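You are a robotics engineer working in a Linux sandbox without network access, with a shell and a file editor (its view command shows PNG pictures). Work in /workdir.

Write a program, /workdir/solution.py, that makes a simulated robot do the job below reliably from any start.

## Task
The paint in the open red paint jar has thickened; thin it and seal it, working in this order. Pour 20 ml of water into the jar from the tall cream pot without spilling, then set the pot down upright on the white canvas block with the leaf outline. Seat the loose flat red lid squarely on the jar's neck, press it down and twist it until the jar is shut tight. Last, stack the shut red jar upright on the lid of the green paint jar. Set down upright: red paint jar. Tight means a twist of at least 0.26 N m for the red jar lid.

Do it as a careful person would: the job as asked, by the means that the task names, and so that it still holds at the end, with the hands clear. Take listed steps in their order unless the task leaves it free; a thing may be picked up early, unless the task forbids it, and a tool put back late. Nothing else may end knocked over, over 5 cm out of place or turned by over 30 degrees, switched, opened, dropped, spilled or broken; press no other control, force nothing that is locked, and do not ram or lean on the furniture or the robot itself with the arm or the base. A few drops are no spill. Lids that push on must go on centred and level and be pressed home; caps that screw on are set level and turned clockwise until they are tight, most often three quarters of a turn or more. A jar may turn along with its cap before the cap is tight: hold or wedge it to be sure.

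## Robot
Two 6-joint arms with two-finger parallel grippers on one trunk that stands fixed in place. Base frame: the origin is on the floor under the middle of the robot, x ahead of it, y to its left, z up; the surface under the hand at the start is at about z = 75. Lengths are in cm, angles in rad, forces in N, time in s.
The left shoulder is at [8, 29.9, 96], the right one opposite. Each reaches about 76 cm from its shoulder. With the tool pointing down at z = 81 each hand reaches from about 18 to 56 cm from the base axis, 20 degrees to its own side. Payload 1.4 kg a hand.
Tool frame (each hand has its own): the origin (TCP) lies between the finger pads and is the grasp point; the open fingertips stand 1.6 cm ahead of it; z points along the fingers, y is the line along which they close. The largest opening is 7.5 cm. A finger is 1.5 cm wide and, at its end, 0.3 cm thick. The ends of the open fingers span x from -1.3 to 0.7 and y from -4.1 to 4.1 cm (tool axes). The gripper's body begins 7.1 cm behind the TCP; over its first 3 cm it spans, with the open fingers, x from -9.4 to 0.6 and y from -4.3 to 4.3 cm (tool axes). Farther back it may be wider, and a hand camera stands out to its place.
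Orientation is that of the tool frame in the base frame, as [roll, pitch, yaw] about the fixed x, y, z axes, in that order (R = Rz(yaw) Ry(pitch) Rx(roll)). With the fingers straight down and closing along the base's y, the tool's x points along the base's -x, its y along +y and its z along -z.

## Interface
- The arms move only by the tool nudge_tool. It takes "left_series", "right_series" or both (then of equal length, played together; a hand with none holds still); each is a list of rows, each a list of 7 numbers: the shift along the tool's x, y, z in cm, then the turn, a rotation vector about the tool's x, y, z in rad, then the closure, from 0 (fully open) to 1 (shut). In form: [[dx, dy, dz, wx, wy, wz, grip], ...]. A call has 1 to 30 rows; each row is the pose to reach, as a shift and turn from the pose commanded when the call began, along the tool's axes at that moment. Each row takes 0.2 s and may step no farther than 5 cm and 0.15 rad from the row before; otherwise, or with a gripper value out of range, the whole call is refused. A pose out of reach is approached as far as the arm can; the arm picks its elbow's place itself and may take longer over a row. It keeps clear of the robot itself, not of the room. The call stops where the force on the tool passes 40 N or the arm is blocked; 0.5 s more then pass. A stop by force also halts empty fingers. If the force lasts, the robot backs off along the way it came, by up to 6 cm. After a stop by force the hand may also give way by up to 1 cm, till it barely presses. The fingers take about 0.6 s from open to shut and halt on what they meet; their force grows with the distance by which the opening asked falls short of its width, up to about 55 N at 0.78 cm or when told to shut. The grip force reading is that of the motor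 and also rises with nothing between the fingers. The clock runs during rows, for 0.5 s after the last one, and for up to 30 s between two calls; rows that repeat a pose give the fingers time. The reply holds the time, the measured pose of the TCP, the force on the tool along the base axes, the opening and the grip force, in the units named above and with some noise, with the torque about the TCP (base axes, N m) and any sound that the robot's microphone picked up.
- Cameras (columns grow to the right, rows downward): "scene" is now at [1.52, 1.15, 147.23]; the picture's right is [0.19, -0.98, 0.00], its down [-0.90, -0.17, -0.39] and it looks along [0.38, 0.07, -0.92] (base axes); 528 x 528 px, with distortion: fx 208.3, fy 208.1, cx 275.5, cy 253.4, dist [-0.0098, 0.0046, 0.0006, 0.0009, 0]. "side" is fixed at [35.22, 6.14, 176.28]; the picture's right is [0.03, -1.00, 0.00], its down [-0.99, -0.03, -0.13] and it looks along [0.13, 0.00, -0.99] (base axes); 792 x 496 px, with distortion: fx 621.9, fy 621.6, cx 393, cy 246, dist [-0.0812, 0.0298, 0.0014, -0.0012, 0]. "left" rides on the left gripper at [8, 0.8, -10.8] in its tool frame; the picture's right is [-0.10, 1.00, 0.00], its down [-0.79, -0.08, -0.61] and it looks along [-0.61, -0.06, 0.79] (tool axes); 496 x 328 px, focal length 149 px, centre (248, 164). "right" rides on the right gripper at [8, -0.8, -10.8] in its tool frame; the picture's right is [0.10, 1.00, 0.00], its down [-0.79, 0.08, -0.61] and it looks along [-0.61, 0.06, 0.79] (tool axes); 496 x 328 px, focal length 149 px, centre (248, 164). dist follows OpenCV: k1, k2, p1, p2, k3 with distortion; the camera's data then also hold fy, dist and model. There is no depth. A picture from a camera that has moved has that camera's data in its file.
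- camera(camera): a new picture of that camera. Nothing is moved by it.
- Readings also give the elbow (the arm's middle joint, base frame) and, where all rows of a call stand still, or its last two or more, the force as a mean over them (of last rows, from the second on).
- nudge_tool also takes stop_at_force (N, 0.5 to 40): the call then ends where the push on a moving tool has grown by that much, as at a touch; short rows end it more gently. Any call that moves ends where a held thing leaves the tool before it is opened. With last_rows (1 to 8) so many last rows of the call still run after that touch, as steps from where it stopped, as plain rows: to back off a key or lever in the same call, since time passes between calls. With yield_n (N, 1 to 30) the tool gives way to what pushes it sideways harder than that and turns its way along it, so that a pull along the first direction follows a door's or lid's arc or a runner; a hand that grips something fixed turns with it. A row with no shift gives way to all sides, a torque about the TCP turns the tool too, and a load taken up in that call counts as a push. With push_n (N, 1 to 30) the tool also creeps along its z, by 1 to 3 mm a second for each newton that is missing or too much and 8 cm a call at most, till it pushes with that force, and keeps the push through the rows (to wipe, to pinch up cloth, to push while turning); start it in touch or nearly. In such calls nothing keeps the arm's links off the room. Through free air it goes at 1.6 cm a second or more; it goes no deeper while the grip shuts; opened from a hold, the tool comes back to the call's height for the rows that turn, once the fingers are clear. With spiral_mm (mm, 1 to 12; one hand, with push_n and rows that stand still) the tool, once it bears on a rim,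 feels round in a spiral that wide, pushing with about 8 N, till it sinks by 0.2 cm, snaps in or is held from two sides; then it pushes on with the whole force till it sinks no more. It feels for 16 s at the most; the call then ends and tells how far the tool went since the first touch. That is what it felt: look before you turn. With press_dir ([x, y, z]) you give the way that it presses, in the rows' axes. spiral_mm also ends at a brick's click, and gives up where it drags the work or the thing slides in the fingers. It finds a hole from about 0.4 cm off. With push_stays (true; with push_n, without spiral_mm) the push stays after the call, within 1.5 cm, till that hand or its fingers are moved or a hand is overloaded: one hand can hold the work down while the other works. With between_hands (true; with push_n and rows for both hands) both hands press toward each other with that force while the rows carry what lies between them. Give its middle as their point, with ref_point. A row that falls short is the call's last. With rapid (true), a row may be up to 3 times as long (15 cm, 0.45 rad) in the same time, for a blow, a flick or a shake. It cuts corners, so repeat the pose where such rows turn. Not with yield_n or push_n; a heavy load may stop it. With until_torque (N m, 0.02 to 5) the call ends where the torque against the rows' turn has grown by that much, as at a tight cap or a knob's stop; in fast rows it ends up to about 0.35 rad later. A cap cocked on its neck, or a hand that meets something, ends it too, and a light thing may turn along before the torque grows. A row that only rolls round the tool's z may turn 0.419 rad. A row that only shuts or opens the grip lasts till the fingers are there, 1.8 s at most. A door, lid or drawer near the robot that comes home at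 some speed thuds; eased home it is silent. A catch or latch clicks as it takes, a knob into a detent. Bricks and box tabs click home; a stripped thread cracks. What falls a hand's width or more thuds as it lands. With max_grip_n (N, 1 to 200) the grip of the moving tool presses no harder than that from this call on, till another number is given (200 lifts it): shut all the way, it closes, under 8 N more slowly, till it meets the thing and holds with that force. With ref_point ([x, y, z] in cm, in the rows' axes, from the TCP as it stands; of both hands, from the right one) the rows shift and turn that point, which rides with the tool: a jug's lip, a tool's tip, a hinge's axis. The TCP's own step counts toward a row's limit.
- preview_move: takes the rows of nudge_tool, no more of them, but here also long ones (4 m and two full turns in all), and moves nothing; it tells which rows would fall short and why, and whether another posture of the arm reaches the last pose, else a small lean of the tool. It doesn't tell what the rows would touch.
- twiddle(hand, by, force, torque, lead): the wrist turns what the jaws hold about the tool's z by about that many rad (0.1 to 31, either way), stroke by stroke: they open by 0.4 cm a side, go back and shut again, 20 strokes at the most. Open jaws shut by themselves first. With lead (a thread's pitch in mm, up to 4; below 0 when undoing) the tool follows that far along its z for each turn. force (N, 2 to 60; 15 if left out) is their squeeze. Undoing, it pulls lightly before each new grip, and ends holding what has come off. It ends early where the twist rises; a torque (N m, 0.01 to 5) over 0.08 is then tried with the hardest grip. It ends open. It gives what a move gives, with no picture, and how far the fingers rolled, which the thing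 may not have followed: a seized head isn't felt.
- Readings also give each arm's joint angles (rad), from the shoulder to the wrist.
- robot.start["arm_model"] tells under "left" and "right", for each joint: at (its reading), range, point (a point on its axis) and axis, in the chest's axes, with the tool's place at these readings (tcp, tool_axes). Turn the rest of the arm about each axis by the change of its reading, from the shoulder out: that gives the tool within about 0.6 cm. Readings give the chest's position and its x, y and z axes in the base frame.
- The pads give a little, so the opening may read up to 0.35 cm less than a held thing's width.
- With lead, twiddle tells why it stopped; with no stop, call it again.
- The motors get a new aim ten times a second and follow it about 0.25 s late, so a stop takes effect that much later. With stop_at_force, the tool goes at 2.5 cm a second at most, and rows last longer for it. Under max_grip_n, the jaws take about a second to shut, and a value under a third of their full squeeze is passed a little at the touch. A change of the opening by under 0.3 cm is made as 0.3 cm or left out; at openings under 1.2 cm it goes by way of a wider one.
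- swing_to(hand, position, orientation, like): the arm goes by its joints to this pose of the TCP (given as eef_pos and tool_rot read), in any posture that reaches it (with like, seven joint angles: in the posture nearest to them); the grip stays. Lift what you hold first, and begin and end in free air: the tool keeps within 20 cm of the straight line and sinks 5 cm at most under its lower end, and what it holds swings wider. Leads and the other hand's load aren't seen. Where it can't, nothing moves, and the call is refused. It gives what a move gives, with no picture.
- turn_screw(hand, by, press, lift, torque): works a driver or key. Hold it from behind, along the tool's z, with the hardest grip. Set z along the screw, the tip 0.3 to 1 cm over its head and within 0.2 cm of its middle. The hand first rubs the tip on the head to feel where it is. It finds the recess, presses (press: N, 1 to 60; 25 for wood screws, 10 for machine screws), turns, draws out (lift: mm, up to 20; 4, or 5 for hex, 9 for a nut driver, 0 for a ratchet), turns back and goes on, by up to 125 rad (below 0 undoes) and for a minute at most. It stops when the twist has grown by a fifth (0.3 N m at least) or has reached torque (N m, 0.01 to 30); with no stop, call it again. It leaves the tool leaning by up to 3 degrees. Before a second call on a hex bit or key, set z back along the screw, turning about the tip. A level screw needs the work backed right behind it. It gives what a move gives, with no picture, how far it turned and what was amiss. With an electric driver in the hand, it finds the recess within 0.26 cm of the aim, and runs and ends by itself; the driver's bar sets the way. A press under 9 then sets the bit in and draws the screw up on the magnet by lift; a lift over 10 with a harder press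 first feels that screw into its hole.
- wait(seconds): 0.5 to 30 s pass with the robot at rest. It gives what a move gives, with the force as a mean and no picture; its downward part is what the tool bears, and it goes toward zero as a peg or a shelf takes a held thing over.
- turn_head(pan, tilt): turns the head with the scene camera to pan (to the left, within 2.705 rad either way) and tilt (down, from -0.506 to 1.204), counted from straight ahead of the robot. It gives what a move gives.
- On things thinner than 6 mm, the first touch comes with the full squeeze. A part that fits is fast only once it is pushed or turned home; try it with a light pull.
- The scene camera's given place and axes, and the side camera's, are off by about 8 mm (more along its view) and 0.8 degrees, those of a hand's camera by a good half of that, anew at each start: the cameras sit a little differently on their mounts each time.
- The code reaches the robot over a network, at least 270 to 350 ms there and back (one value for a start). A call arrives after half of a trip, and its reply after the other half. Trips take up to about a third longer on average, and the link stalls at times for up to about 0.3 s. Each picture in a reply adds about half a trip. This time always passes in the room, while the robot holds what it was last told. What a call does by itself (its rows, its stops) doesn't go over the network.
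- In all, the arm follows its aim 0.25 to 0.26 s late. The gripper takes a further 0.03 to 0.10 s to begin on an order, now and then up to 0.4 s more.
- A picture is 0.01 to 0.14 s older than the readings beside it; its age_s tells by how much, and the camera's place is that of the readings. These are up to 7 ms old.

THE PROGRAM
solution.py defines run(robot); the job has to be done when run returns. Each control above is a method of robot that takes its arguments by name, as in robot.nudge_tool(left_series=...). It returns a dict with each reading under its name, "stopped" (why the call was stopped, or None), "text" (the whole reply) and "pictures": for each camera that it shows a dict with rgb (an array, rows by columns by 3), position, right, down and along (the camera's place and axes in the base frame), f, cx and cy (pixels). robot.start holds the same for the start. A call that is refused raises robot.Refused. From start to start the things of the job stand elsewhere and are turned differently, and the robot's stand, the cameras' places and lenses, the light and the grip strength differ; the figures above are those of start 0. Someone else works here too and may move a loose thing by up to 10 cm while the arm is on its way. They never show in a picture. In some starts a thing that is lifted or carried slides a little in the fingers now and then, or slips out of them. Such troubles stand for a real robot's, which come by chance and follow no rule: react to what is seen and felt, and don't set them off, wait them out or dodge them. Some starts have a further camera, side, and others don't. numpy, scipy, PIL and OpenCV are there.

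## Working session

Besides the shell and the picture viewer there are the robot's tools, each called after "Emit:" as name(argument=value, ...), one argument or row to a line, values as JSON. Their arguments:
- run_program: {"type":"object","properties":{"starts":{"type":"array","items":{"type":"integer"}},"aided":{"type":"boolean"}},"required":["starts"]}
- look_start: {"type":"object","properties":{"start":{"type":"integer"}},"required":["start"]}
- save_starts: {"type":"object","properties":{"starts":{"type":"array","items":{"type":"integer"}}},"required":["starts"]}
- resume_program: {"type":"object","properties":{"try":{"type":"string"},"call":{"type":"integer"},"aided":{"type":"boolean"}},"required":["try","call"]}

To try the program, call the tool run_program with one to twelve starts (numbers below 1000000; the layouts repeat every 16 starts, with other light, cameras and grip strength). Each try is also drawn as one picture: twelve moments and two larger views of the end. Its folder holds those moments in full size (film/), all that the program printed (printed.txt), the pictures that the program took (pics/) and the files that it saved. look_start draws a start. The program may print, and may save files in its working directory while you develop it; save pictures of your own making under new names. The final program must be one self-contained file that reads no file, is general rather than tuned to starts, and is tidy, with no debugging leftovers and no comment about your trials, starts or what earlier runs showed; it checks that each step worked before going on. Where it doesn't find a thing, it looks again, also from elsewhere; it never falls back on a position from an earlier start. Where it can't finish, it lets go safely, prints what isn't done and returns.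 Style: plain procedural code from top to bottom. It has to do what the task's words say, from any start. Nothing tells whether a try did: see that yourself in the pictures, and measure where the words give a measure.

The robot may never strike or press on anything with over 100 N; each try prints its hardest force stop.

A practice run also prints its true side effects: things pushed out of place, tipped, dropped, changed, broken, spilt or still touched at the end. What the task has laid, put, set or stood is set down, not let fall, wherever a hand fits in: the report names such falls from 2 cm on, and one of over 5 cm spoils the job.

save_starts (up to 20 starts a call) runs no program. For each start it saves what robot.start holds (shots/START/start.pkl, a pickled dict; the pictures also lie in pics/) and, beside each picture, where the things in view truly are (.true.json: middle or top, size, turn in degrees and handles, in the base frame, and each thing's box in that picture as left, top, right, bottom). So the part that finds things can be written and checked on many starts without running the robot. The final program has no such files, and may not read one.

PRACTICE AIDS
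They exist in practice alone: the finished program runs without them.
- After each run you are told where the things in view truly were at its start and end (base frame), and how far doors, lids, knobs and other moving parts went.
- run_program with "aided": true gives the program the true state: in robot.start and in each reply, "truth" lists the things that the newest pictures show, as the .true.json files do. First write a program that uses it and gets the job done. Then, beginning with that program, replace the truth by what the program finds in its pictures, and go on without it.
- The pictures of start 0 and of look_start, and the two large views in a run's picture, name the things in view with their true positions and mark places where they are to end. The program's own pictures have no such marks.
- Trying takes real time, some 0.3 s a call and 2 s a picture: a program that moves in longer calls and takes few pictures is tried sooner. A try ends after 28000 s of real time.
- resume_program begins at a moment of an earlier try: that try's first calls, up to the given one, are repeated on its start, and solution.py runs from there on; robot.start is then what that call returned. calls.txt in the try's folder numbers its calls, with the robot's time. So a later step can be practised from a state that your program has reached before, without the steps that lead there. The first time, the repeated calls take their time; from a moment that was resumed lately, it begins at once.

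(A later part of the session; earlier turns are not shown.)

```bash
cd /workdir/dev && cat p4_plan.py p5_hand.py p6_survey.py
```

```text
# ---------------------------------------------------------------- keeping clear

CHART_CORNER, CHART_END, CELL = np.array([0.0, -80.0]), np.array([100.0, 80.0]), 1 / 3
CLUTTER_HEIGHT, ARM_MARGIN = 14.0, 1.0


def solid(foot, height, radius=0.0, half=(0.0, 0.0), yaw=0.0):
    """An upright box with rounded corners; without `half` sizes, a cylinder."""
    return SimpleNamespace(foot=np.array(foot, float), height=height, radius=radius, half=half, yaw=yaw)


def trunk():
    """The robot's beam, mast and shoulders, with the margin that its controller keeps."""
    margin = world.body_margin
    return [solid((4, 0, 81 - margin), 9.5 + 2 * margin, 2 + margin, half=(10, 42)), solid((0, 0, 0), 160, 6 + margin),
            solid((6, 30, 83), 18, 6.5 + margin), solid((6, -30, 83), 18, 6.5 + margin)]


def gap_to(body, points):
    """Signed distance of points from a solid."""
    local = (points - body.foot) @ about(2, body.yaw)
    aside = length(np.maximum(abs(local[..., :2]) - body.half, 0)) - body.radius
    over = abs(local[..., 2] - body.height / 2) - body.height / 2
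    return np.hypot(np.maximum(aside, 0), np.maximum(over, 0)) + np.minimum(np.maximum(aside, over), 0)


def hand_balls(arm, opening):
    """Balls [x, y, z, radius] in the tool frame that cover the fingers, the gripper's body and its camera."""
    balls = []
    for z, back, radius in ((1.3, -0.6, 0.3), (0, -1.1, 0.4), (-1.5, -2.4, 0.6), (-3, -3.9, 0.8), (-4.5, -5.4, 1.1), (-6.2, -7.8, 1.4)):
        balls += [(x, side * (opening / 2 + radius), z, radius)
                  for x in np.linspace(0.65 - radius, back, 2 + int(-back / 2)) for side in (1, -1)]
    balls += [(x, y, -8.6, 1.7) for x in (-8, -5.6, -3.2, -0.8) for y in (-3, 0, 3)]
    balls += [(-4.4, 0, z, 3.1) for z in (-11.5, -14.5, -17.5)] + [(x, 0, -12.3, 0.8) for x in (0, 2, 4, 6)]
    return np.array(balls + [(8.6, -0.8 * arm.sign, -12.1, 1.7)])


def load_balls(load):
    """Small balls [x, y, z, radius] in the tool frame along the wall of a round thing that is held."""
    thing = load.thing
    wall = np.array([(thing.radius - 0.3) * way + z * UP
                     for way in AROUND[::4] for z in np.linspace(0.3, thing.height - 0.3, 2 + int(thing.height / 3))])
    return np.c_[load.foot + wall @ tool_axes(0, load.pitch), np.full(len(wall), 0.3)]


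def make_load(thing, pitch, grip):
    """A thing standing upright in a hand of that pitch, its foot (in the tool frame) `grip` under the TCP."""
    return SimpleNamespace(thing=thing, pitch=pitch, foot=-grip * UP @ tool_axes(0, pitch), width=2 * thing.radius)


def arm_balls(arm, joints, opening, load=None):
    """Balls [x, y, z, radius] that cover the forearm, the hand and what it holds, for one posture or many."""
    elbow, forearm_end, wrist, position, axes = skeleton(arm, joints)
    balls = np.r_[hand_balls(arm, opening), load_balls(load)] if load else hand_balls(arm, opening)
    slope, out = joints[..., 1:4].sum(-1)[..., None], level_way(arm.sign * joints[..., 0])
    motor = wrist + 5.3 * (np.sin(slope) * UP - np.cos(slope) * out)
    links = [elbow + part * (forearm_end - elbow) for part in (0.2, 0.4, 0.6, 0.8, 1)] + [(forearm_end + motor) / 2, motor]
    centres = np.concatenate([np.stack(links, -2), position[..., None, :] + balls[:, :3] @ np.swapaxes(axes, -1, -2)], -2)
    radii = np.broadcast_to(np.r_[[4.5] * 5, 4, 3.7, balls[:, 3]], centres.shape[:-1])
    return np.concatenate([centres, radii[..., None]], -1)


def mate_of(arm):
    return world.left if arm is world.right else world.right


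def mate_balls(arm):
    """The other arm's balls, with the margin that the robot's controller keeps."""
    mate = mate_of(arm)
    return arm_balls(mate, mate.joints, mate.opening, mate.load) + (0, 0, 0, ARM_MARGIN)


def held(thing):
    """The arm that holds a thing, or None."""
    return next((arm for arm in world.arms if arm.load and arm.load.thing is thing), None)


def solids(*but):
    """The trunk and the things that stand about, except for those named."""
    return trunk() + [thing for thing in THINGS if thing.foot is not None and not held(thing) and thing not in but]


def map_value(chart, points):
    """Values of a chart of the table at points."""
    return ndimage.map_coordinates(chart, np.moveaxis((points[..., :2] - CHART_CORNER) / CELL, -1, 0), order=1, mode="nearest")


def clearance(balls, bodies, others=None):
    """The least gap (up to 4 cm) of each set of balls to the table, the clutter, the solids and other balls."""
    centres, radii = balls[..., :3], balls[..., 3]
    gaps = centres[..., 2] - TABLE + np.where(radii < 0.5, 2.0, 0.0)
    gaps = np.minimum(gaps, np.maximum(map_value(world.clutter, centres), centres[..., 2] - TABLE - CLUTTER_HEIGHT))
    for body in bodies:
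        gaps = np.minimum(gaps, gap_to(body, centres))
    if others is not None:
        others = others.reshape(-1, 4)
        gaps = np.minimum(gaps, (cdist(centres.reshape(-1, 3), others[:, :3]) - others[:, 3]).min(1).reshape(gaps.shape))
    return np.minimum((gaps - radii).min(-1), 4.0)


def merits(arm, sequences, bodies, opening, load=None, others=None):
    """A score up to 2 for each sequence of poses: negative where it is out of reach or too close to something."""
    joints, room = joints_for(arm, sequences)
    room = room.min(-1)
    scores = np.full(room.shape, -9.0)
    reached = room > 0.04
    if reached.any():
        gaps = clearance(arm_balls(arm, joints[reached], opening, load), bodies, others).min(-1)
        scores[reached] = np.where(gaps > 0.7, np.minimum(gaps, 3) / 3 + np.minimum(room[reached], 0.3) / 0.3, -9)
    return scores


def candidate_ways(arm, here, goal):
    """Waypoints to try between two poses: the direct way, higher ways and detours, then poses anywhere round the middle."""
    rises, detours = choices((0, 1.5, 3, 5, 7, 10, 14, 18), (0, -5, 5, -10, 10, -15, 15))
    aside = np.r_[level_way(heading_of(goal - here) + np.pi / 2), 0, 0]
    for n in np.argsort(rises * (4 if arm.load else 1) + 0.8 * abs(detours), kind="stable"):
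        z = min(here[2], goal[2]) + rises[n]
        ends = [moved(here, up=max(z - here[2], 0)), moved(goal, up=max(z - goal[2], 0))]
        direct = route(arm, ends)
        yield [ends[0], *[direct[int(part * len(direct))] + detours[n] * aside for part in (0.3, 0.7) if detours[n]], ends[1]]
    direct, random = route(arm, [here, goal]), np.random.default_rng(0)
    for spread in np.linspace(0.3, 1.5, 300):
        offset = spread * random.normal(size=5) * (8, 8, 5, 0.6, 0 if arm.load else 0.3)
        yield [moved(direct[random.integers(len(direct))] + offset, up=max(-2 * offset[2], 0))]


def find_way(arm, goal, others):
    """Waypoints of a way to a pose that is clear of things and of other balls, or None."""
    here, bodies, best, least = pose_of(arm), solids(), None, 1.2
    for vias in candidate_ways(arm, here, goal):
        poses = route(arm, [here, *vias, goal])
        path, room = joints_for(arm, poses)
        if room[1:].min() > min(0, room[0]) - 0.01 and not (arm.load and over_edge(poses)):
            gaps = clearance(arm_balls(arm, path, arm.opening, arm.load), bodies, others)
            steps = 0.4 * np.arange(len(gaps))
            wanted = np.minimum(np.minimum(gaps[0] + steps, gaps[-1] + steps[::-1]) - 0.5, 1.6 if arm.load else 2.0)
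            if (wanted - gaps).max() < least:
                best, least = [*vias, goal], (wanted - gaps).max()
            if least <= 0:
                break
    return best


def travel(arm, goal, speed=14.0):
    """Go to a pose by a clear way; with a load, rather round things than over them."""
    way = find_way(arm, goal, mate_balls(arm))
    if not way:
        raise Trouble(f"the {arm.name} hand has no clear way to {np.round(goal[:3], 1)}")
    glide(arm, *way, speed=speed)


def over_edge(poses):
    """Whether a way comes closer to the table's edge than its ends lie."""
    margins = map_value(world.table, poses)
    return margins.min() < min(margins[0], margins[-1], 5) - 1


def parking_pose(arm):
    return np.array([22, -44 * arm.sign, 98, -0.7 * arm.sign, 1.25])


def park(arm):
    if miss_of(arm, parking_pose(arm)) > 2:
        travel(arm, parking_pose(arm), speed=18)


# ---------------------------------------------------------------- taking things and setting them down

APPROACH, CARRYING_HEIGHT, CARRYING_SPEED = 7.5, 1.3, 7.0


def lookout(arm, thing, near):
    """A pose close to `near` from which the hand's camera looks down on a thing with nothing in between."""
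    top, load, spread = thing.foot + thing.height * UP, arm.load, np.hypot(*thing.half)
    heading, back, rise, pitch = choices(np.r_[HEADINGS, near[3]], (-6, -3, 0, 4, 8), (4, 6, 8) if load else (6, 8),
                                         [load.pitch] if load else (0.8, 1.0, 1.3, np.pi / 2))
    places = top + (rise[:, None] + spread) * UP - back[:, None] * level_way(heading)
    poses, axes = placing_pose(load, places, heading) if load else poses_at(places, heading, pitch), tool_axes(heading, pitch)
    eyes = poses[:, :3] + axes @ arm.mount[0]
    flatness = np.maximum(0.8 - np.arctan2(eyes[:, 2] - top[2], length(eyes[:, :2] - top[:2])), 0)
    costs = (2 * abs(wrapped(heading - near[3])) + abs(pitch - near[4]) + 0.2 * length(eyes - top)
             + (3 if load else 4 + 20 * flatness) * flatness)
    nearest = (thing.foot + UP if thing is JAR and not load else top) + (thing.radius + spread) * level_way(heading_of(eyes - top))
    middle, edge = [((point - eyes)[:, None] @ axes @ arm.mount[1])[:, 0] for point in (top, nearest)]
    usable = np.flatnonzero((middle[:, 1] < -(0.1 + 0.02 * spread) * middle[:, 2]) & (edge[:, 1] > -1.03 * edge[:, 2]))
    for n in usable[np.argsort(costs[usable])]:
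        lines = np.linspace(top + outline(thing.radius, thing.half, thing.yaw)[0][::4], eyes[n], 20)[1:]
        screens = solids(thing) + ([solid(places[n], load.thing.height, load.thing.radius)] if load else [])
        hidden = np.min([gap_to(body, lines) for body in screens], (0, 1)) < 0.2
        if (hidden.mean() < (0.4 if thing is CANVAS else 0.1)
                and merits(arm, poses[n, None, None], solids(), arm.opening, load, mate_balls(arm))[0] > 0.8):
            return poses[n]
    raise Trouble(f"the {arm.name} hand can't get a look at the {thing.name}")


def sight(arm, thing, near=None):
    """Look closely at a thing and correct its place.  Returns the view."""
    if not mate_of(arm).load:
        park(mate_of(arm))
    near = np.r_[thing.foot, heading_of(thing.foot - arm.base), 1.0] if near is None else near
    thing.doubts.append((thing.foot, 0.85))
    travel(arm, lookout(arm, thing, near), CARRYING_SPEED if arm.load else 14)
    pause()
    view = look(arm.name)
    steps = np.arange(-2, 3) if thing in (CANVAS, POT) else np.zeros(1)
    yaws, rises = thing.yaw + 0.05 * steps * (thing is CANVAS), 0.35 * steps * (thing is POT)
    fits = [(*locate(view, thing, thing.foot + rise * UP, 3.2, yaw), yaw) for yaw, rise in zip(yaws, rises)]
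    foot, score, yaw = max(fits, key=lambda fit: fit[1])
    print(f"sight {thing.name} {foot} moved {foot - thing.foot} score {score:.2f}")  #DEV
    if score < (0.2 if thing.rims is RING else 0.33):
        raise Trouble(f"the {thing.name} isn't where it was")
    thing.doubts = [(place, trust) for place, trust in thing.doubts if not trust]
    thing.foot, thing.yaw = at_height(foot, thing.foot[2]), bare_side(view, foot) if thing is JAR else yaw
    return view


def check_still_there(arm, thing):
    """Make sure at the last moment that the hand's camera sees no bare wood where a thing should be."""
    view = look(arm.name)
    rim, outward = outline(thing.radius, thing.half, thing.yaw)
    places = thing.foot + min(thing.height, 1.6) * UP + np.linspace(0, rim - 1.3 * outward, 5)[1:]
    seen = colours_of(view.rgb)
    share = sample(np.float32(seen.wood & (seen.bluer < 0.09)), project(view, places)).mean()
    print(f"wood on {thing.name} {share:.2f}")  #DEV
    if share > 0.12:
        raise Trouble(f"the {thing.name} isn't where it was")


def nearest_arms(place):
    return sorted(world.arms, key=lambda arm: length(place - arm.base))


def drawn_back(poses, share=1.0, slant=np.pi / 2):
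    """Poses on the way by which the fingers come to a thing or leave it, along them but no steeper than `slant`."""
    way = tool_axes(poses[..., 3], np.minimum(poses[..., 4], slant))[..., 2]
    return poses_at(poses[..., :3] - share * APPROACH * way, poses[..., 3], poses[..., 4])


def placing_pose(load, foot, heading):
    """The pose in which a load stands upright at `foot`."""
    return poses_at(foot - tool_axes(heading, load.pitch) @ load.foot, heading, load.pitch)


def carried_foot(arm):
    position, axes = forward(arm, arm.joints)
    return position + axes @ arm.load.foot


def handholds(arm, load, feet, leaving=False):
    """Merits, by place and heading, of taking up a load that stands at one of `feet`, or of leaving it there."""
    thing, poses = load.thing, placing_pose(load, np.array(feet)[:, None], HEADINGS)
    way = [drawn_back(poses, share, np.pi / 2 if leaving else thing.slant) for share in (0, 0.5, 1)]
    free = merits(arm, np.stack(way, 2), solids(thing), thing.opening)
    laden = merits(arm, moved(poses, up=2)[:, :, None], solids(thing), load.width, load)
    awkward = 0.1 * abs(wrapped(HEADINGS - heading_of(poses[..., :3] - arm.base)))
    return np.minimum(free, laden) + 0.2 - awkward


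def pot_drop(arm):
    """How much lower than reckoned the hand's camera sees the outline of the held pot."""
    view, drops = look(arm.name), np.arange(-1.4, 3.5, 0.04)
    shape = SimpleNamespace(rims=[(POT.radius, POT.height, 0.0, 1)], half=POT.half)
    scores = rim_scores(view, slopes_of(view, POT.mix), shape, carried_foot(arm) - drops[:, None] * UP)
    print(f"pot drop {drops[scores.argmax()]:.2f} score {scores.max():.2f} other {scores[abs(drops - drops[scores.argmax()]) > 0.5].max():.2f}")  #DEV
    return drops[scores.argmax()]


def check_hold(arm):
    """Make sure that the pot sits between the fingers as it did when it was gripped."""
    slide = pot_drop(arm) - arm.load.drop
    if slide > 0.4:
        arm.load.foot = arm.load.foot - slide * UP @ forward(arm, arm.joints)[1]
        raise Trouble(f"the pot has slid by {slide:.1f} cm between the fingers")


def pick_up(arm, load, heading):
    """Take a thing in the planned way and lift it a little."""
    thing = load.thing
    set_jaws(arm, thing.opening)
    sight(arm, thing, placing_pose(load, thing.foot, heading))
    grasp = placing_pose(load, thing.foot, heading)
    travel(arm, drawn_back(grasp, 1, thing.slant))
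    if thing is not JAR:
        check_still_there(arm, thing)
    glide(arm, drawn_back(grasp, 0.6, thing.slant), speed=6)
    settle(arm, drawn_back(grasp, 0.6, thing.slant))
    glide(arm, grasp, speed=4)
    if settle(arm, grasp) > 0.8:
        raise Trouble(f"the {arm.name} hand didn't get to the {thing.name}")
    if not grip(arm, load.width):
        raise Trouble(f"the {arm.name} hand missed the {thing.name}")
    position, axes = forward(arm, arm.joints)
    load.foot, load.pitch = (thing.foot - position) @ axes * (1, 0, 1), pose_of(arm)[4]
    arm.load, arm.weight = load, thing.weight
    load.drop = pot_drop(arm) if thing is POT else 0.0
    glide(arm, moved(pose_of(arm), up=CARRYING_HEIGHT), speed=3)
    if thing is POT:
        check_hold(arm)


def set_down(arm, foot, heading):
    """Stand what the hand holds at `foot`, let go and draw back."""
    thing, pose = arm.load.thing, placing_pose(arm.load, foot, heading)
    raised = foot[2] > TABLE + 1
    over = moved(pose, up=CARRYING_HEIGHT + 1.3 * raised)
    travel(arm, over, CARRYING_SPEED)
    settle(arm, over)
    if thing is POT and raised:
        check_still_there(arm, CANVAS)
    glide(arm, moved(pose, up=0.2), speed=2)
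    settle(arm, moved(pose, up=0.2), within=0.25, tries=2)
    bear(arm, -3)
    print(f"set down {thing.name}: {pose_of(arm) - pose}")  #DEV
    if pose_of(arm)[2] < pose[2] - 0.7:
        bear(arm, thing.weight)
        glide(arm, over, speed=4)
        raise Trouble(f"nothing took the weight of the {thing.name}")
    bear(arm, 0)
    arm.load, thing.foot = None, foot
    set_jaws(arm, thing.opening)
    glide(arm, *[drawn_back(pose_of(arm), share) for share in (0.5, 1)], speed=5)


def bare_spots(thing, gap=3.0):
    """Places on the table within reach where a thing can stand with that gap all round."""
    spots = plane_grid((10, -60), (70, 60), 2, TABLE).reshape(-1, 3)
    gaps = np.min([map_value(world.bare, spots), *(gap_to(body, spots + 0.5 * UP) for body in solids(thing))], 0)
    return spots[gaps > thing.radius + gap]


def best_move(thing, start, feet, yaw=None):
    """The best way to carry a thing from `start`, or from the hand that has it, to one of `feet`, or None.

    The first of `feet` is preferred, and with `yaw` a way that leaves the thing turned so.
    """
    holder, best = held(thing) if start is None else None, None
    for arm in [holder] if holder else world.arms:
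        for load in [arm.load] if holder else [make_load(thing, pitch, thing.grip) for pitch in thing.pitches]:
            taking = np.full(len(HEADINGS), 2.0) if holder else handholds(arm, load, [start])[0]
            if taking.max() < 0:
                continue
            leaving = handholds(arm, load, feet, leaving=True) - 0.12 * length(feet - feet[0])[:, None]
            scores = taking[:, None, None] + leaving + 2
            if yaw is not None:
                scores = scores - np.maximum(abs(wrapped(thing.yaw + HEADINGS - HEADINGS[:, None] - yaw)) - 0.2, 0)[:, None]
            scores[(taking < 0)[:, None, None] | (leaving < -5)] = -9
            i, n, j = np.unravel_index(scores.argmax(), scores.shape)
            if scores.max() > (best.score if best else -9):
                best = SimpleNamespace(score=scores.max(), arm=arm, load=load, taking=HEADINGS[i], foot=feet[n], leaving=HEADINGS[j])
    return best


def take_for(thing, feet, yaw=None):
    """Get a thing into a hand that can stand it at one of `feet`, by way of a bare spot if need be.  Returns the move."""
    start = None if held(thing) else thing.foot
    move = best_move(thing, start, np.array(feet), yaw)
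    if not move:
        here, spots = pose_of(held(thing))[:3] if held(thing) else thing.foot, bare_spots(thing)
        for spot in spots[np.argsort(length(spots - at_height(here, TABLE)) + 0.5 * length(spots - feet[0]))[:120:2]]:
            if best_move(thing, start, spot[None]) and best_move(thing, spot, np.array(feet)):
                bring(thing, [spot])
                move = best_move(thing, thing.foot, np.array(feet), yaw)
                break
    if not move:
        raise Trouble(f"no hand can bring the {thing.name} to {np.round(feet[0], 1)}")
    if not held(thing):
        pick_up(move.arm, move.load, move.taking)
    return move


def bring(thing, feet, yaw=None):
    """Stand a thing at one of `feet`.  Returns the arm that did it."""
    move = take_for(thing, feet, yaw)
    set_down(move.arm, move.foot, move.leaving)
    return move.arm


# ---------------------------------------------------------------- surveying the table

def colours_of(rgb):
    """Where a picture is red, green, pale, white, wooden and plainly wooden, and how reddish, blue and light it is."""
    red, blue = tints(cv2.GaussianBlur(rgb, (0, 0), 0.7))
    wood = wood_mask(rgb)
    light = np.log(rgb[..., 1] + 8.0)
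    redder, bluer, lighter = [image - (np.median(image[wood]) if wood.any() else 0) for image in (red, blue, light)]
    pale, faded = (abs(red) < 0.22) & (blue > -0.33), np.where(rgb[..., 0] > 243, 0.5, 1.0)
    return SimpleNamespace(
        red=(red > 0.4 * faded) & (red + blue > 0.25 * faded), green=red < -0.2,
        pale=pale, white=pale & ((lighter > 0.21) | (rgb[..., 1] > 245)),
        wood=wood, plain=wood & (abs(bluer) < 0.22) & (lighter < 0.3), bluer=bluer, light=light,
        reddish=np.clip((redder + bluer - 0.1) / 0.3, 0, 1) * np.clip((red - 0.2) / 0.2, 0, 1))


def chart_points(z=TABLE):
    return plane_grid(CHART_CORNER, CHART_END, CELL, z)


def charted(view, image, height=0.0):
    """A picture drawn onto the level plane at that height over the table."""
    return sample(image.astype(np.float32), project(view, chart_points(TABLE + height)))


def mean_between(chart, inner, outer, half=(0.0, 0.0), yaw=0.0):
    """A chart's mean at these distances round each cell, or round a rectangle centred there."""
    size = CELL * np.ceil((outer + np.hypot(*half)) / CELL)
    local = plane_grid((-size, -size), (size + CELL / 2, size + CELL / 2), CELL, 0) @ about(2, yaw)
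    distance = length(np.maximum(abs(local[..., :2]) - half, 0))
    kernel = (distance >= inner) & (distance <= outer)
    return cv2.filter2D(chart, -1, kernel / kernel.sum())


def hull_of(pixels, shape):
    hull = cv2.convexHull(np.round(pixels).astype(np.int32))
    return cv2.fillConvexPoly(np.zeros(shape[:2], np.uint8), hull, 1) > 0


def covered_by(view, bodies, margin):
    """The pixels that solids cover in a picture."""
    mask = np.zeros(view.rgb.shape[:2], bool)
    for body in bodies:
        rim = outline(0 if any(body.half) else 1, np.add(body.half, body.radius), body.yaw)
        rim = body.foot + rim[0] * (1 if any(body.half) else body.radius) + margin * rim[1]
        pixels = project(view, np.r_[rim, rim + body.height * UP])
        if pixels.min() > -1e4:
            mask |= hull_of(pixels, mask.shape)
    return mask


def robot_solids():
    """The trunk and the arms."""
    bodies = trunk()
    for arm in world.arms:
        upper = np.c_[np.linspace(arm.base, skeleton(arm, arm.joints)[0], 6), np.full(6, 6.0)]
        bodies += [solid(ball[:3] - ball[3] * UP, 2 * ball[3], ball[3])
                   for ball in np.r_[upper, arm_balls(arm, arm.joints, arm.opening, arm.load)]]
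    return bodies


def place_scores(view, seen, thing):
    """How much (up to about 1) the colours round each cell fit a thing standing there, and the turn that fits best."""
    if thing is CANVAS:
        known = charted(view, ~covered_by(view, robot_solids(), 0.0), thing.height)
        white = known * charted(view, seen.white * 1.0 - seen.wood, thing.height)
        scores = np.array([sum(sign * mean_between(white, *band, thing.half, yaw) / (mean_between(known, *band, thing.half, yaw) + 0.15)
                               for sign, band in ((0.7, (0, 0)), (-0.5, (0.5, 2)))) for yaw in HEADINGS[:18]])
        return scores.max(0), HEADINGS[scores.argmax(0)]
    if thing is POT:
        scores = mean_between(charted(view, seen.pale, thing.height), 0, 3.4) - mean_between(charted(view, seen.white, thing.height), 0, 2.7)
    elif thing is JAR and not world.capped:
        red = charted(view, seen.reddish * ~covered_by(view, [body for body in solids() if body is LID], 1.0), 3.9)
        scores = 1.3 * mean_between(red, 0, 2.7) - 4 * mean_between(red, 4.8, 6)
    else:
        colour = charted(view, seen.green if thing is GREEN else seen.red, thing.height)
        light = charted(view, seen.light, thing.height)
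        uneven = np.sqrt(abs(mean_between(light ** 2, 0, 1.6) - mean_between(light, 0, 1.6) ** 2))
        scores = mean_between(colour, 0, 2.1) - mean_between(colour, 3.3, 4.3) - 2 * uneven
    return scores, np.full(scores.shape, thing.yaw)


def search(view, thing):
    """Look for a thing all over the table within the hands' reach.  Returns whether it was found."""
    points, found = chart_points(), []
    reach = np.min([length(points[..., :2] - arm.base[:2]) for arm in world.arms], 0)
    scores, yaws = place_scores(view, colours_of(view.rgb), thing)
    scores = scores * (world.table > 0) * (reach < 72)
    for place, trust in thing.doubts:
        scores[length(points - place) < (8 if thing is CANVAS else 3)] *= trust
    while scores.max() > 0.52 and len(found) < 12:
        n = np.unravel_index(scores.argmax(), scores.shape)
        foot, rim = locate(view, thing, points[n], 1.5, yaws[n])
        if thing is CANVAS:
            found.append((scores[n] - reach[n] / 100, points[n], yaws[n]))
        elif thing is JAR and not world.capped:
            found.append((scores[n], points[n], yaws[n]))
        elif rim > 0.3:
            found.append((scores[n] + rim, foot, yaws[n]))
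        scores[length(points - points[n]) < (12 if thing is CANVAS else 2)] = 0
    if found:
        _, thing.foot, thing.yaw = max(found, key=lambda entry: entry[0])
    return bool(found)


def chart_table(view):
    """Chart how far each cell lies within the table's top, which is the hull of the wood in a picture."""
    wood = ndimage.binary_opening(charted(view, wood_mask(view.rgb)) > 0.5, iterations=3)
    world.table = CELL * ndimage.distance_transform_edt(hull_of(np.argwhere(wood)[:, ::-1], wood.shape))


def chart_clutter(view):
    """Chart how far each cell is from other things on the table, and from anything but bare table in plain view."""
    robot, things = covered_by(view, robot_solids(), 2.0), covered_by(view, solids()[len(trunk()):], 2.0)
    table = hull_of(project(view, chart_points()[world.table > 0]), robot.shape)
    strange = table & ~colours_of(view.rgb).plain & ~robot & ~things
    clutter = np.any([ndimage.binary_opening(charted(view, strange, z) > 0.5, iterations=4) for z in (0, 3, 6)], 0)
    world.clutter = CELL * ndimage.distance_transform_edt(~clutter) if clutter.any() else np.full(clutter.shape, 99.0)
    world.bare = CELL * ndimage.distance_transform_edt((world.table > 0) & ~clutter & (charted(view, ~robot) > 0.99))


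def align_head(view, close_views):
    """Correct the head camera's pose so that it shows the round things where the hands' cameras saw them."""
    tops, pixels = [], []
    chart_table(view)
    for thing in (LID, POT, GREEN):
        if search(view, thing):
            nearest = sorted(close_views, key=lambda close: length(project(close, thing.foot) - close.middle * (1, 0.6)))[:5]
            foot, score = max([locate(close, thing, thing.foot, reach=4.0) for close in nearest], key=lambda fit: fit[1])
            if score > 0.5:
                tops.append(foot + thing.height * UP)
                pixels.append(project(view, thing.foot + thing.height * UP))
    world.head_error = least_squares(head_misses, np.zeros(6), loss="soft_l1", args=(view, tops, pixels)).x


def head_misses(error, view, points, pixels):
    """How far, each against its usual size, the points miss their pixels and the head camera is off its given pose."""
    world.head_error = error
    place_view(view)
    misses = [project(view, point) - pixel for point, pixel in zip(points, pixels)]
    return np.r_[np.ravel(misses) / 0.7, error / (0.6, 0.6, 1.0, 0.012, 0.012, 0.012)]


def viewpoints(arm):
    """Poses from which a hand's camera sees the table from many sides."""
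    reach, bearing, heading, pitch, z = np.array([
        (34, 0.35, 0.0, 1.45, 93), (40, 0.6, 0.95, 1.3, 91), (38, 0.75, -0.95, 1.4, 92), (53, 0.7, 0.0, 0.95, 91),
        (41, 0.6, -0.8, 0.9, 91), (42, 0.5, 0.7, 0.9, 91), (42, 0.85, 0.0, 1.5, 90)]).T
    places = at_height(arm.base, 0) + reach[:, None] * level_way(arm.sign * bearing) + z[:, None] * UP
    return poses_at(places, arm.sign * (bearing + heading), pitch)


def sweep_to(arm, pose):
    """Go to a pose by the joints' shortest way, high over the table."""
    follow(arm, aims_for(arm, timed(arm, np.linspace(arm.joints, joints_for(arm, pose)[0], 12), 16)))


def overview(pan=0.0):
    note(world.robot.turn_head(pan=pan, tilt=1.0))
    return look("scene")


def hand_views():
    """Pictures of the table from each hand's viewpoints in turn."""
    for arm in world.arms:
        for pose in viewpoints(arm):
            sweep_to(arm, pose)
            pause()
            yield look(arm.name)
        sweep_to(arm, parking_pose(arm))


def survey(things):
    """Find things on the table, from elsewhere if need be, and chart the rest."""
    for arm in world.arms:
        park(arm)
    first = overview()
    chart_table(first)
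    for thing in things:
        thing.foot = None
    for view in chain([first], map(overview, (-0.5, 0.5)), hand_views()):
        missing = [thing.name for thing in things if thing.foot is None and not search(view, thing)]
        if not missing:
            break
    for arm in world.arms:
        park(arm)
    chart_clutter(first)
    if missing:
        raise Trouble("not found: " + ", ".join(missing))
    if POT in things and gap_to(CANVAS, POT.foot + UP) < 0:
        POT.foot = POT.foot + CANVAS.height * UP
```

```bash
cd /workdir/dev && cat p7_pour.py p8_gauge.py
```

```text
# ---------------------------------------------------------------- pouring

TILTS = np.array([0.0, 0.3, 0.6, 0.9, 1.1, 1.3, 1.47])
MOUTH = 2.1                                 # the outer radius of the jar's rim


def pouring_poses(load, foot, heading, swing, tilt, gap=0.0):
    """Poses that tip the held pot over the jar at `foot`, till its wall is `gap` off the near rim and its lip mid-mouth."""
    tilt = np.asarray(tilt, float)
    heading = heading - swing * np.interp(tilt, (0, 0.9), (1, 0))
    gap, overhang = gap + np.interp(tilt, (0, 1.1), (1.4, 0)), np.interp(tilt, (0, 1.1), (5.7, 2.15))
    ahead = overhang * np.sin(tilt) - gap * np.cos(tilt) - MOUTH
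    up = overhang * np.cos(tilt) + gap * np.sin(tilt) + JAR.height
    lip = foot + ahead[..., None] * level_way(heading) + up[..., None] * UP
    in_hand = load.foot + np.array([POT.radius, 0, POT.height]) @ tool_axes(0, load.pitch)
    return poses_at(lip - tool_axes(heading, load.pitch + tilt) @ in_hand, heading, load.pitch + tilt)


def watching_pose(arm, foot, side, others):
    """A pose from which the camera looks level at the jar from that side, clear of the other arm's balls, or None."""
    distance, height, askew, pitch = choices((15, 18, 21, 24), (4.0, 5.5), (-0.75, -0.55, 0.55, 0.75), (0.5, 0.65, 0.8))
    eyes = foot + distance[:, None] * level_way(side) + height[:, None] * UP
    poses = poses_at(eyes - tool_axes(side + np.pi + askew, pitch) @ arm.mount[0], side + np.pi + askew, pitch)
    bodies = solids(JAR, POT)
    scores = merits(arm, poses[:, None], solids(JAR) + [solid(foot, JAR.height, JAR.radius + 1)], 0.0, others=others)
    lines = np.linspace(foot + 2 * UP + 2.5 * AROUND[::12, None], eyes, 12).transpose(2, 0, 1, 3).reshape(len(eyes), -1, 3)
    clear = np.min([gap_to(body, lines).min(1) for body in bodies], 0) > 0.3
    scores = np.where(clear & (scores > 1.2) & (poses[:, 2] > TABLE + 3.3), scores + 4 - distance * np.cos(askew) / 6 - height / 10, 0)
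    return poses[scores.argmax()] if scores.max() > 0 else None


def pouring_plan(pourer, load, foot, bare):
    """How to pour into the jar at `foot` while the other hand watches it, from near the heading `bare` if given; or None."""
    headings, swings = choices(HEADINGS, (-0.8, -0.4, 0.0, 0.4, 0.8))
    poses = pouring_poses(load, foot, headings[:, None], swings[:, None], TILTS)
    scores = merits(pourer, poses, solids(JAR, POT), load.width, load) - 0.1 * abs(swings)
    for n in np.argsort(-scores)[:min(4, (scores > 1.0).sum())]:
        others = arm_balls(pourer, joints_for(pourer, poses[n])[0], load.width, load) + (0, 0, 0, ARM_MARGIN)
        sides = headings[n] + np.array([0.7, -0.7, 0.95, -0.95, 0.5, -0.5])
        if bare is not None:
            sides = [side for side in sorted(sides, key=lambda side: abs(wrapped(side - bare))) if abs(wrapped(side - bare)) < 0.6]
        for side in sides:
            watching = watching_pose(mate_of(pourer), foot, side, others)
            if watching is not None:
                return SimpleNamespace(pourer=pourer, load=load, foot=foot, heading=headings[n], swing=swings[n], side=side, watching=watching)
    return None


def work_spots(capper):
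    """Bare spots for the jar, those first that suit both the hand that will cap it and the other one."""
    spots = bare_spots(JAR)
    misfit = abs(length(spots[:, :2] - capper.base[:2]) - 41) + abs(length(spots[:, :2] - mate_of(capper).base[:2]) - 47)
    return spots[np.argsort(misfit)[:80]]


def canvas_places():
    """Places on the canvas for the pot, the middle first."""
    along, across = choices((0, -1.5, 1.5, -3, 3), (0, -1.3, 1.3))
    return CANVAS.foot + np.c_[along, across, np.full(len(along), CANVAS.height)] @ about(2, CANVAS.yaw).T


def plan_pouring():
    """Choose the hand and grip for the pot and the place and turn for the jar, as it stands if that will do."""
    options, spots = [], work_spots(nearest_arms(LID.foot)[0])
    for arm in world.arms:
        for pitch in POT.pitches[:3]:
            load = make_load(POT, pitch, POT.grip)
            taking, leaving = handholds(arm, load, [POT.foot])[0], handholds(arm, load, canvas_places(), leaving=True)
            score = taking.max() + max(leaving.max(), 0) - pitch - length(CANVAS.foot - arm.base) / 100
            if taking.max() > 0.8:
                options += [(score + bonus, arm, load, HEADINGS[taking.argmax()], feet, bare)
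                            for bonus, feet, bare in ((1.0, [JAR.foot], JAR.yaw), (0.0, spots, None))]
    for _, arm, load, taking, feet, bare in sorted(options, key=lambda option: -option[0]):
        for foot in feet:
            plan = pouring_plan(arm, load, foot, bare)
            if plan:
                plan.taking, plan.ready = taking, bare is not None
                return plan
    raise Trouble("no way to pour from the pot into the jar")


# ---------------------------------------------------------------- watching the jar fill

HEIGHTS = np.arange(0.8, 3.4, 0.02)
WANTED, ENOUGH = 20.0, 18.5                 # the last step of the tilt brings up to a few ml
FLOW = 500.0                                # the most that leaves the pot for each rad of further tilt
BORE = 24.0                                 # the jar's inner cross-section, in square cm


def jar_shift(view):
    """How far, across the view and up, a level picture shows the jar's red ring and paint from where they should be."""
    across = level_way(heading_of(view.position - JAR.foot) + np.pi / 2)
    aside, up = choices(np.arange(-4, 4, 0.06), np.arange(-0.7, 0.7, 0.02))
    feet = JAR.foot + aside[:, None] * across + up[:, None] * UP
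    ends = np.array([-2.85, 2.85, -2.25, 2.25])[:, None] * across
    points = np.r_[ends * 1.08 + 1.2 * UP, np.r_[ends, 2.45 * AROUND[::2]] + 4.7 * UP]
    over, red, under = [sample(tints(view.rgb)[0], project(view, feet[:, None] + points + rise * UP)) for rise in (0.45, 0, -0.45)]
    ridges = red - np.maximum(over, under)
    scores = ridges[:, 8:].mean(1) + np.c_[red[:, :4], np.maximum(ridges[:, 4:8], 0)] @ np.tile((-0.2, -0.2, 0.2, 0.2), 2)
    n = scores.argmax()
    print(f"ring {aside[n]:.2f} {up[n]:.2f} {ridges[n, 8:].mean():.2f} {scores[n]:.2f}")  #DEV
    if abs(aside[n]) > 1.1 or ridges[n, 8:].mean() < 0.08:
        raise Trouble("the red jar isn't where it was")
    return feet[n] - JAR.foot


def watch(arm, shift):
    """A picture by the watching hand, placed so that it shows the jar where the pouring hand found it."""
    view = look(arm.name)
    view.position = view.position - shift
    return view


def liquid_level(view):
    """The height at which the liquid meets the dark back of the label, seen through the jar's bare side."""
    ways = level_way(heading_of(JAR.foot - view.position) + np.linspace(-0.75, 0.75, 25))
    wall = JAR.foot + 2.7 * ways + HEIGHTS[:, None, None] * UP
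    glow = sample_finely(view.rgb.astype(np.float32), project(view, wall)) @ (2, -1, 0)
    steps = -ndimage.gaussian_filter1d(np.median(glow, 1), 3, axis=0, order=1)
    near = steps * (abs(HEIGHTS - HEIGHTS[steps.argmax()]) < 0.2)
    print(f"({steps.max():.1f}/{(steps - near).max():.1f})", end=" ")  #DEV
    return np.average(HEIGHTS, weights=np.maximum(near - 0.4 * near.max(), 0))


def gauge(view):
    """Reckon what has been poured from how far the level has risen."""
    level = liquid_level(view)
    if not world.levels or level < np.mean(world.levels) + 0.05:
        world.levels.append(level)
    world.poured = BORE * (level - np.mean(world.levels))
    print(f"level {level:.2f} poured {world.poured:.1f}")  #DEV


def rest_on_rim(arm, plan):
    """Lower the tilted pot till its wall lies lightly on the jar's rim.  Returns the gap that is then reckoned.

    Weak flow runs back along the pot's wall; the rim leads it into the jar.
    """
    path, gap = (JAR.foot, plan.heading, plan.swing), 1.0
    settle(arm, pouring_poses(arm.load, *path, 1.1, gap), tries=2)
    for tilt in np.linspace(1.11, 1.17, 8):
        glide(arm, pouring_poses(arm.load, *path, tilt, gap - 0.35), speed=6, slack=True)
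        tilt = pose_of(arm)[4] - arm.load.pitch
        off = pose_of(arm) - pouring_poses(arm.load, *path, tilt)
        gap = off[:3] @ (np.sin(tilt) * UP - np.cos(tilt) * level_way(plan.heading))
        print(f"gap {gap:.2f}", end=" ")  #DEV
    return gap


def pour(plan):
    """Tip the held pot step by step till the level in the jar has risen by 20 ml."""
    arm, watcher = plan.pourer, mate_of(plan.pourer)
    path = (JAR.foot, plan.heading, plan.swing)
    travel(arm, pouring_poses(arm.load, *path, 0, gap=1.2), CARRYING_SPEED)
    set_jaws(watcher, 0)
    travel(watcher, plan.watching)
    pause(1.0)
    shift = jar_shift(look(watcher.name))
    check_hold(arm)
    try:
        glide(arm, *pouring_poses(arm.load, *path, TILTS[1:5], gap=1.2), speed=10)
        pause()
        gauge(watch(watcher, shift))
        poses = pouring_poses(arm.load, *path, np.arange(1.18, 1.65, 0.005), rest_on_rim(arm, plan) - 0.05)
        joints, room = joints_for(arm, poses)
        aims, n = aims_for(arm, joints[room > 0], slack=True), 0
        while world.poured < ENOUGH:
            n += int(np.clip((WANTED - world.poured) / (0.005 * FLOW), 1, 4))
            if n >= len(aims):
                raise Trouble("no more water comes from the pot")
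            follow(arm, aims[n:n + 1])
            pause(2.5)
            print(f"tilt {1.18 + 0.005 * n:.3f} is {pose_of(arm)[4] - arm.load.pitch:.3f}", end=" ")  #DEV
            gauge(watch(watcher, shift))
            if world.poured >= ENOUGH:
                pause(4.0)                  # liquid that still moves reads too high
                gauge(watch(watcher, shift))
    finally:
        if arm.load:
            tilts = TILTS[TILTS < pose_of(arm)[4] - arm.load.pitch - 0.05][::-1]
            glide(arm, *pouring_poses(arm.load, *path, np.r_[tilts, 0], gap=1.2), speed=12)
    print(f"poured {world.poured:.0f} ml")
    print(f"early {BORE * (liquid_level(watch(watcher, shift)) - np.mean(world.levels)):.1f}")  #DEV
    park(watcher)
```

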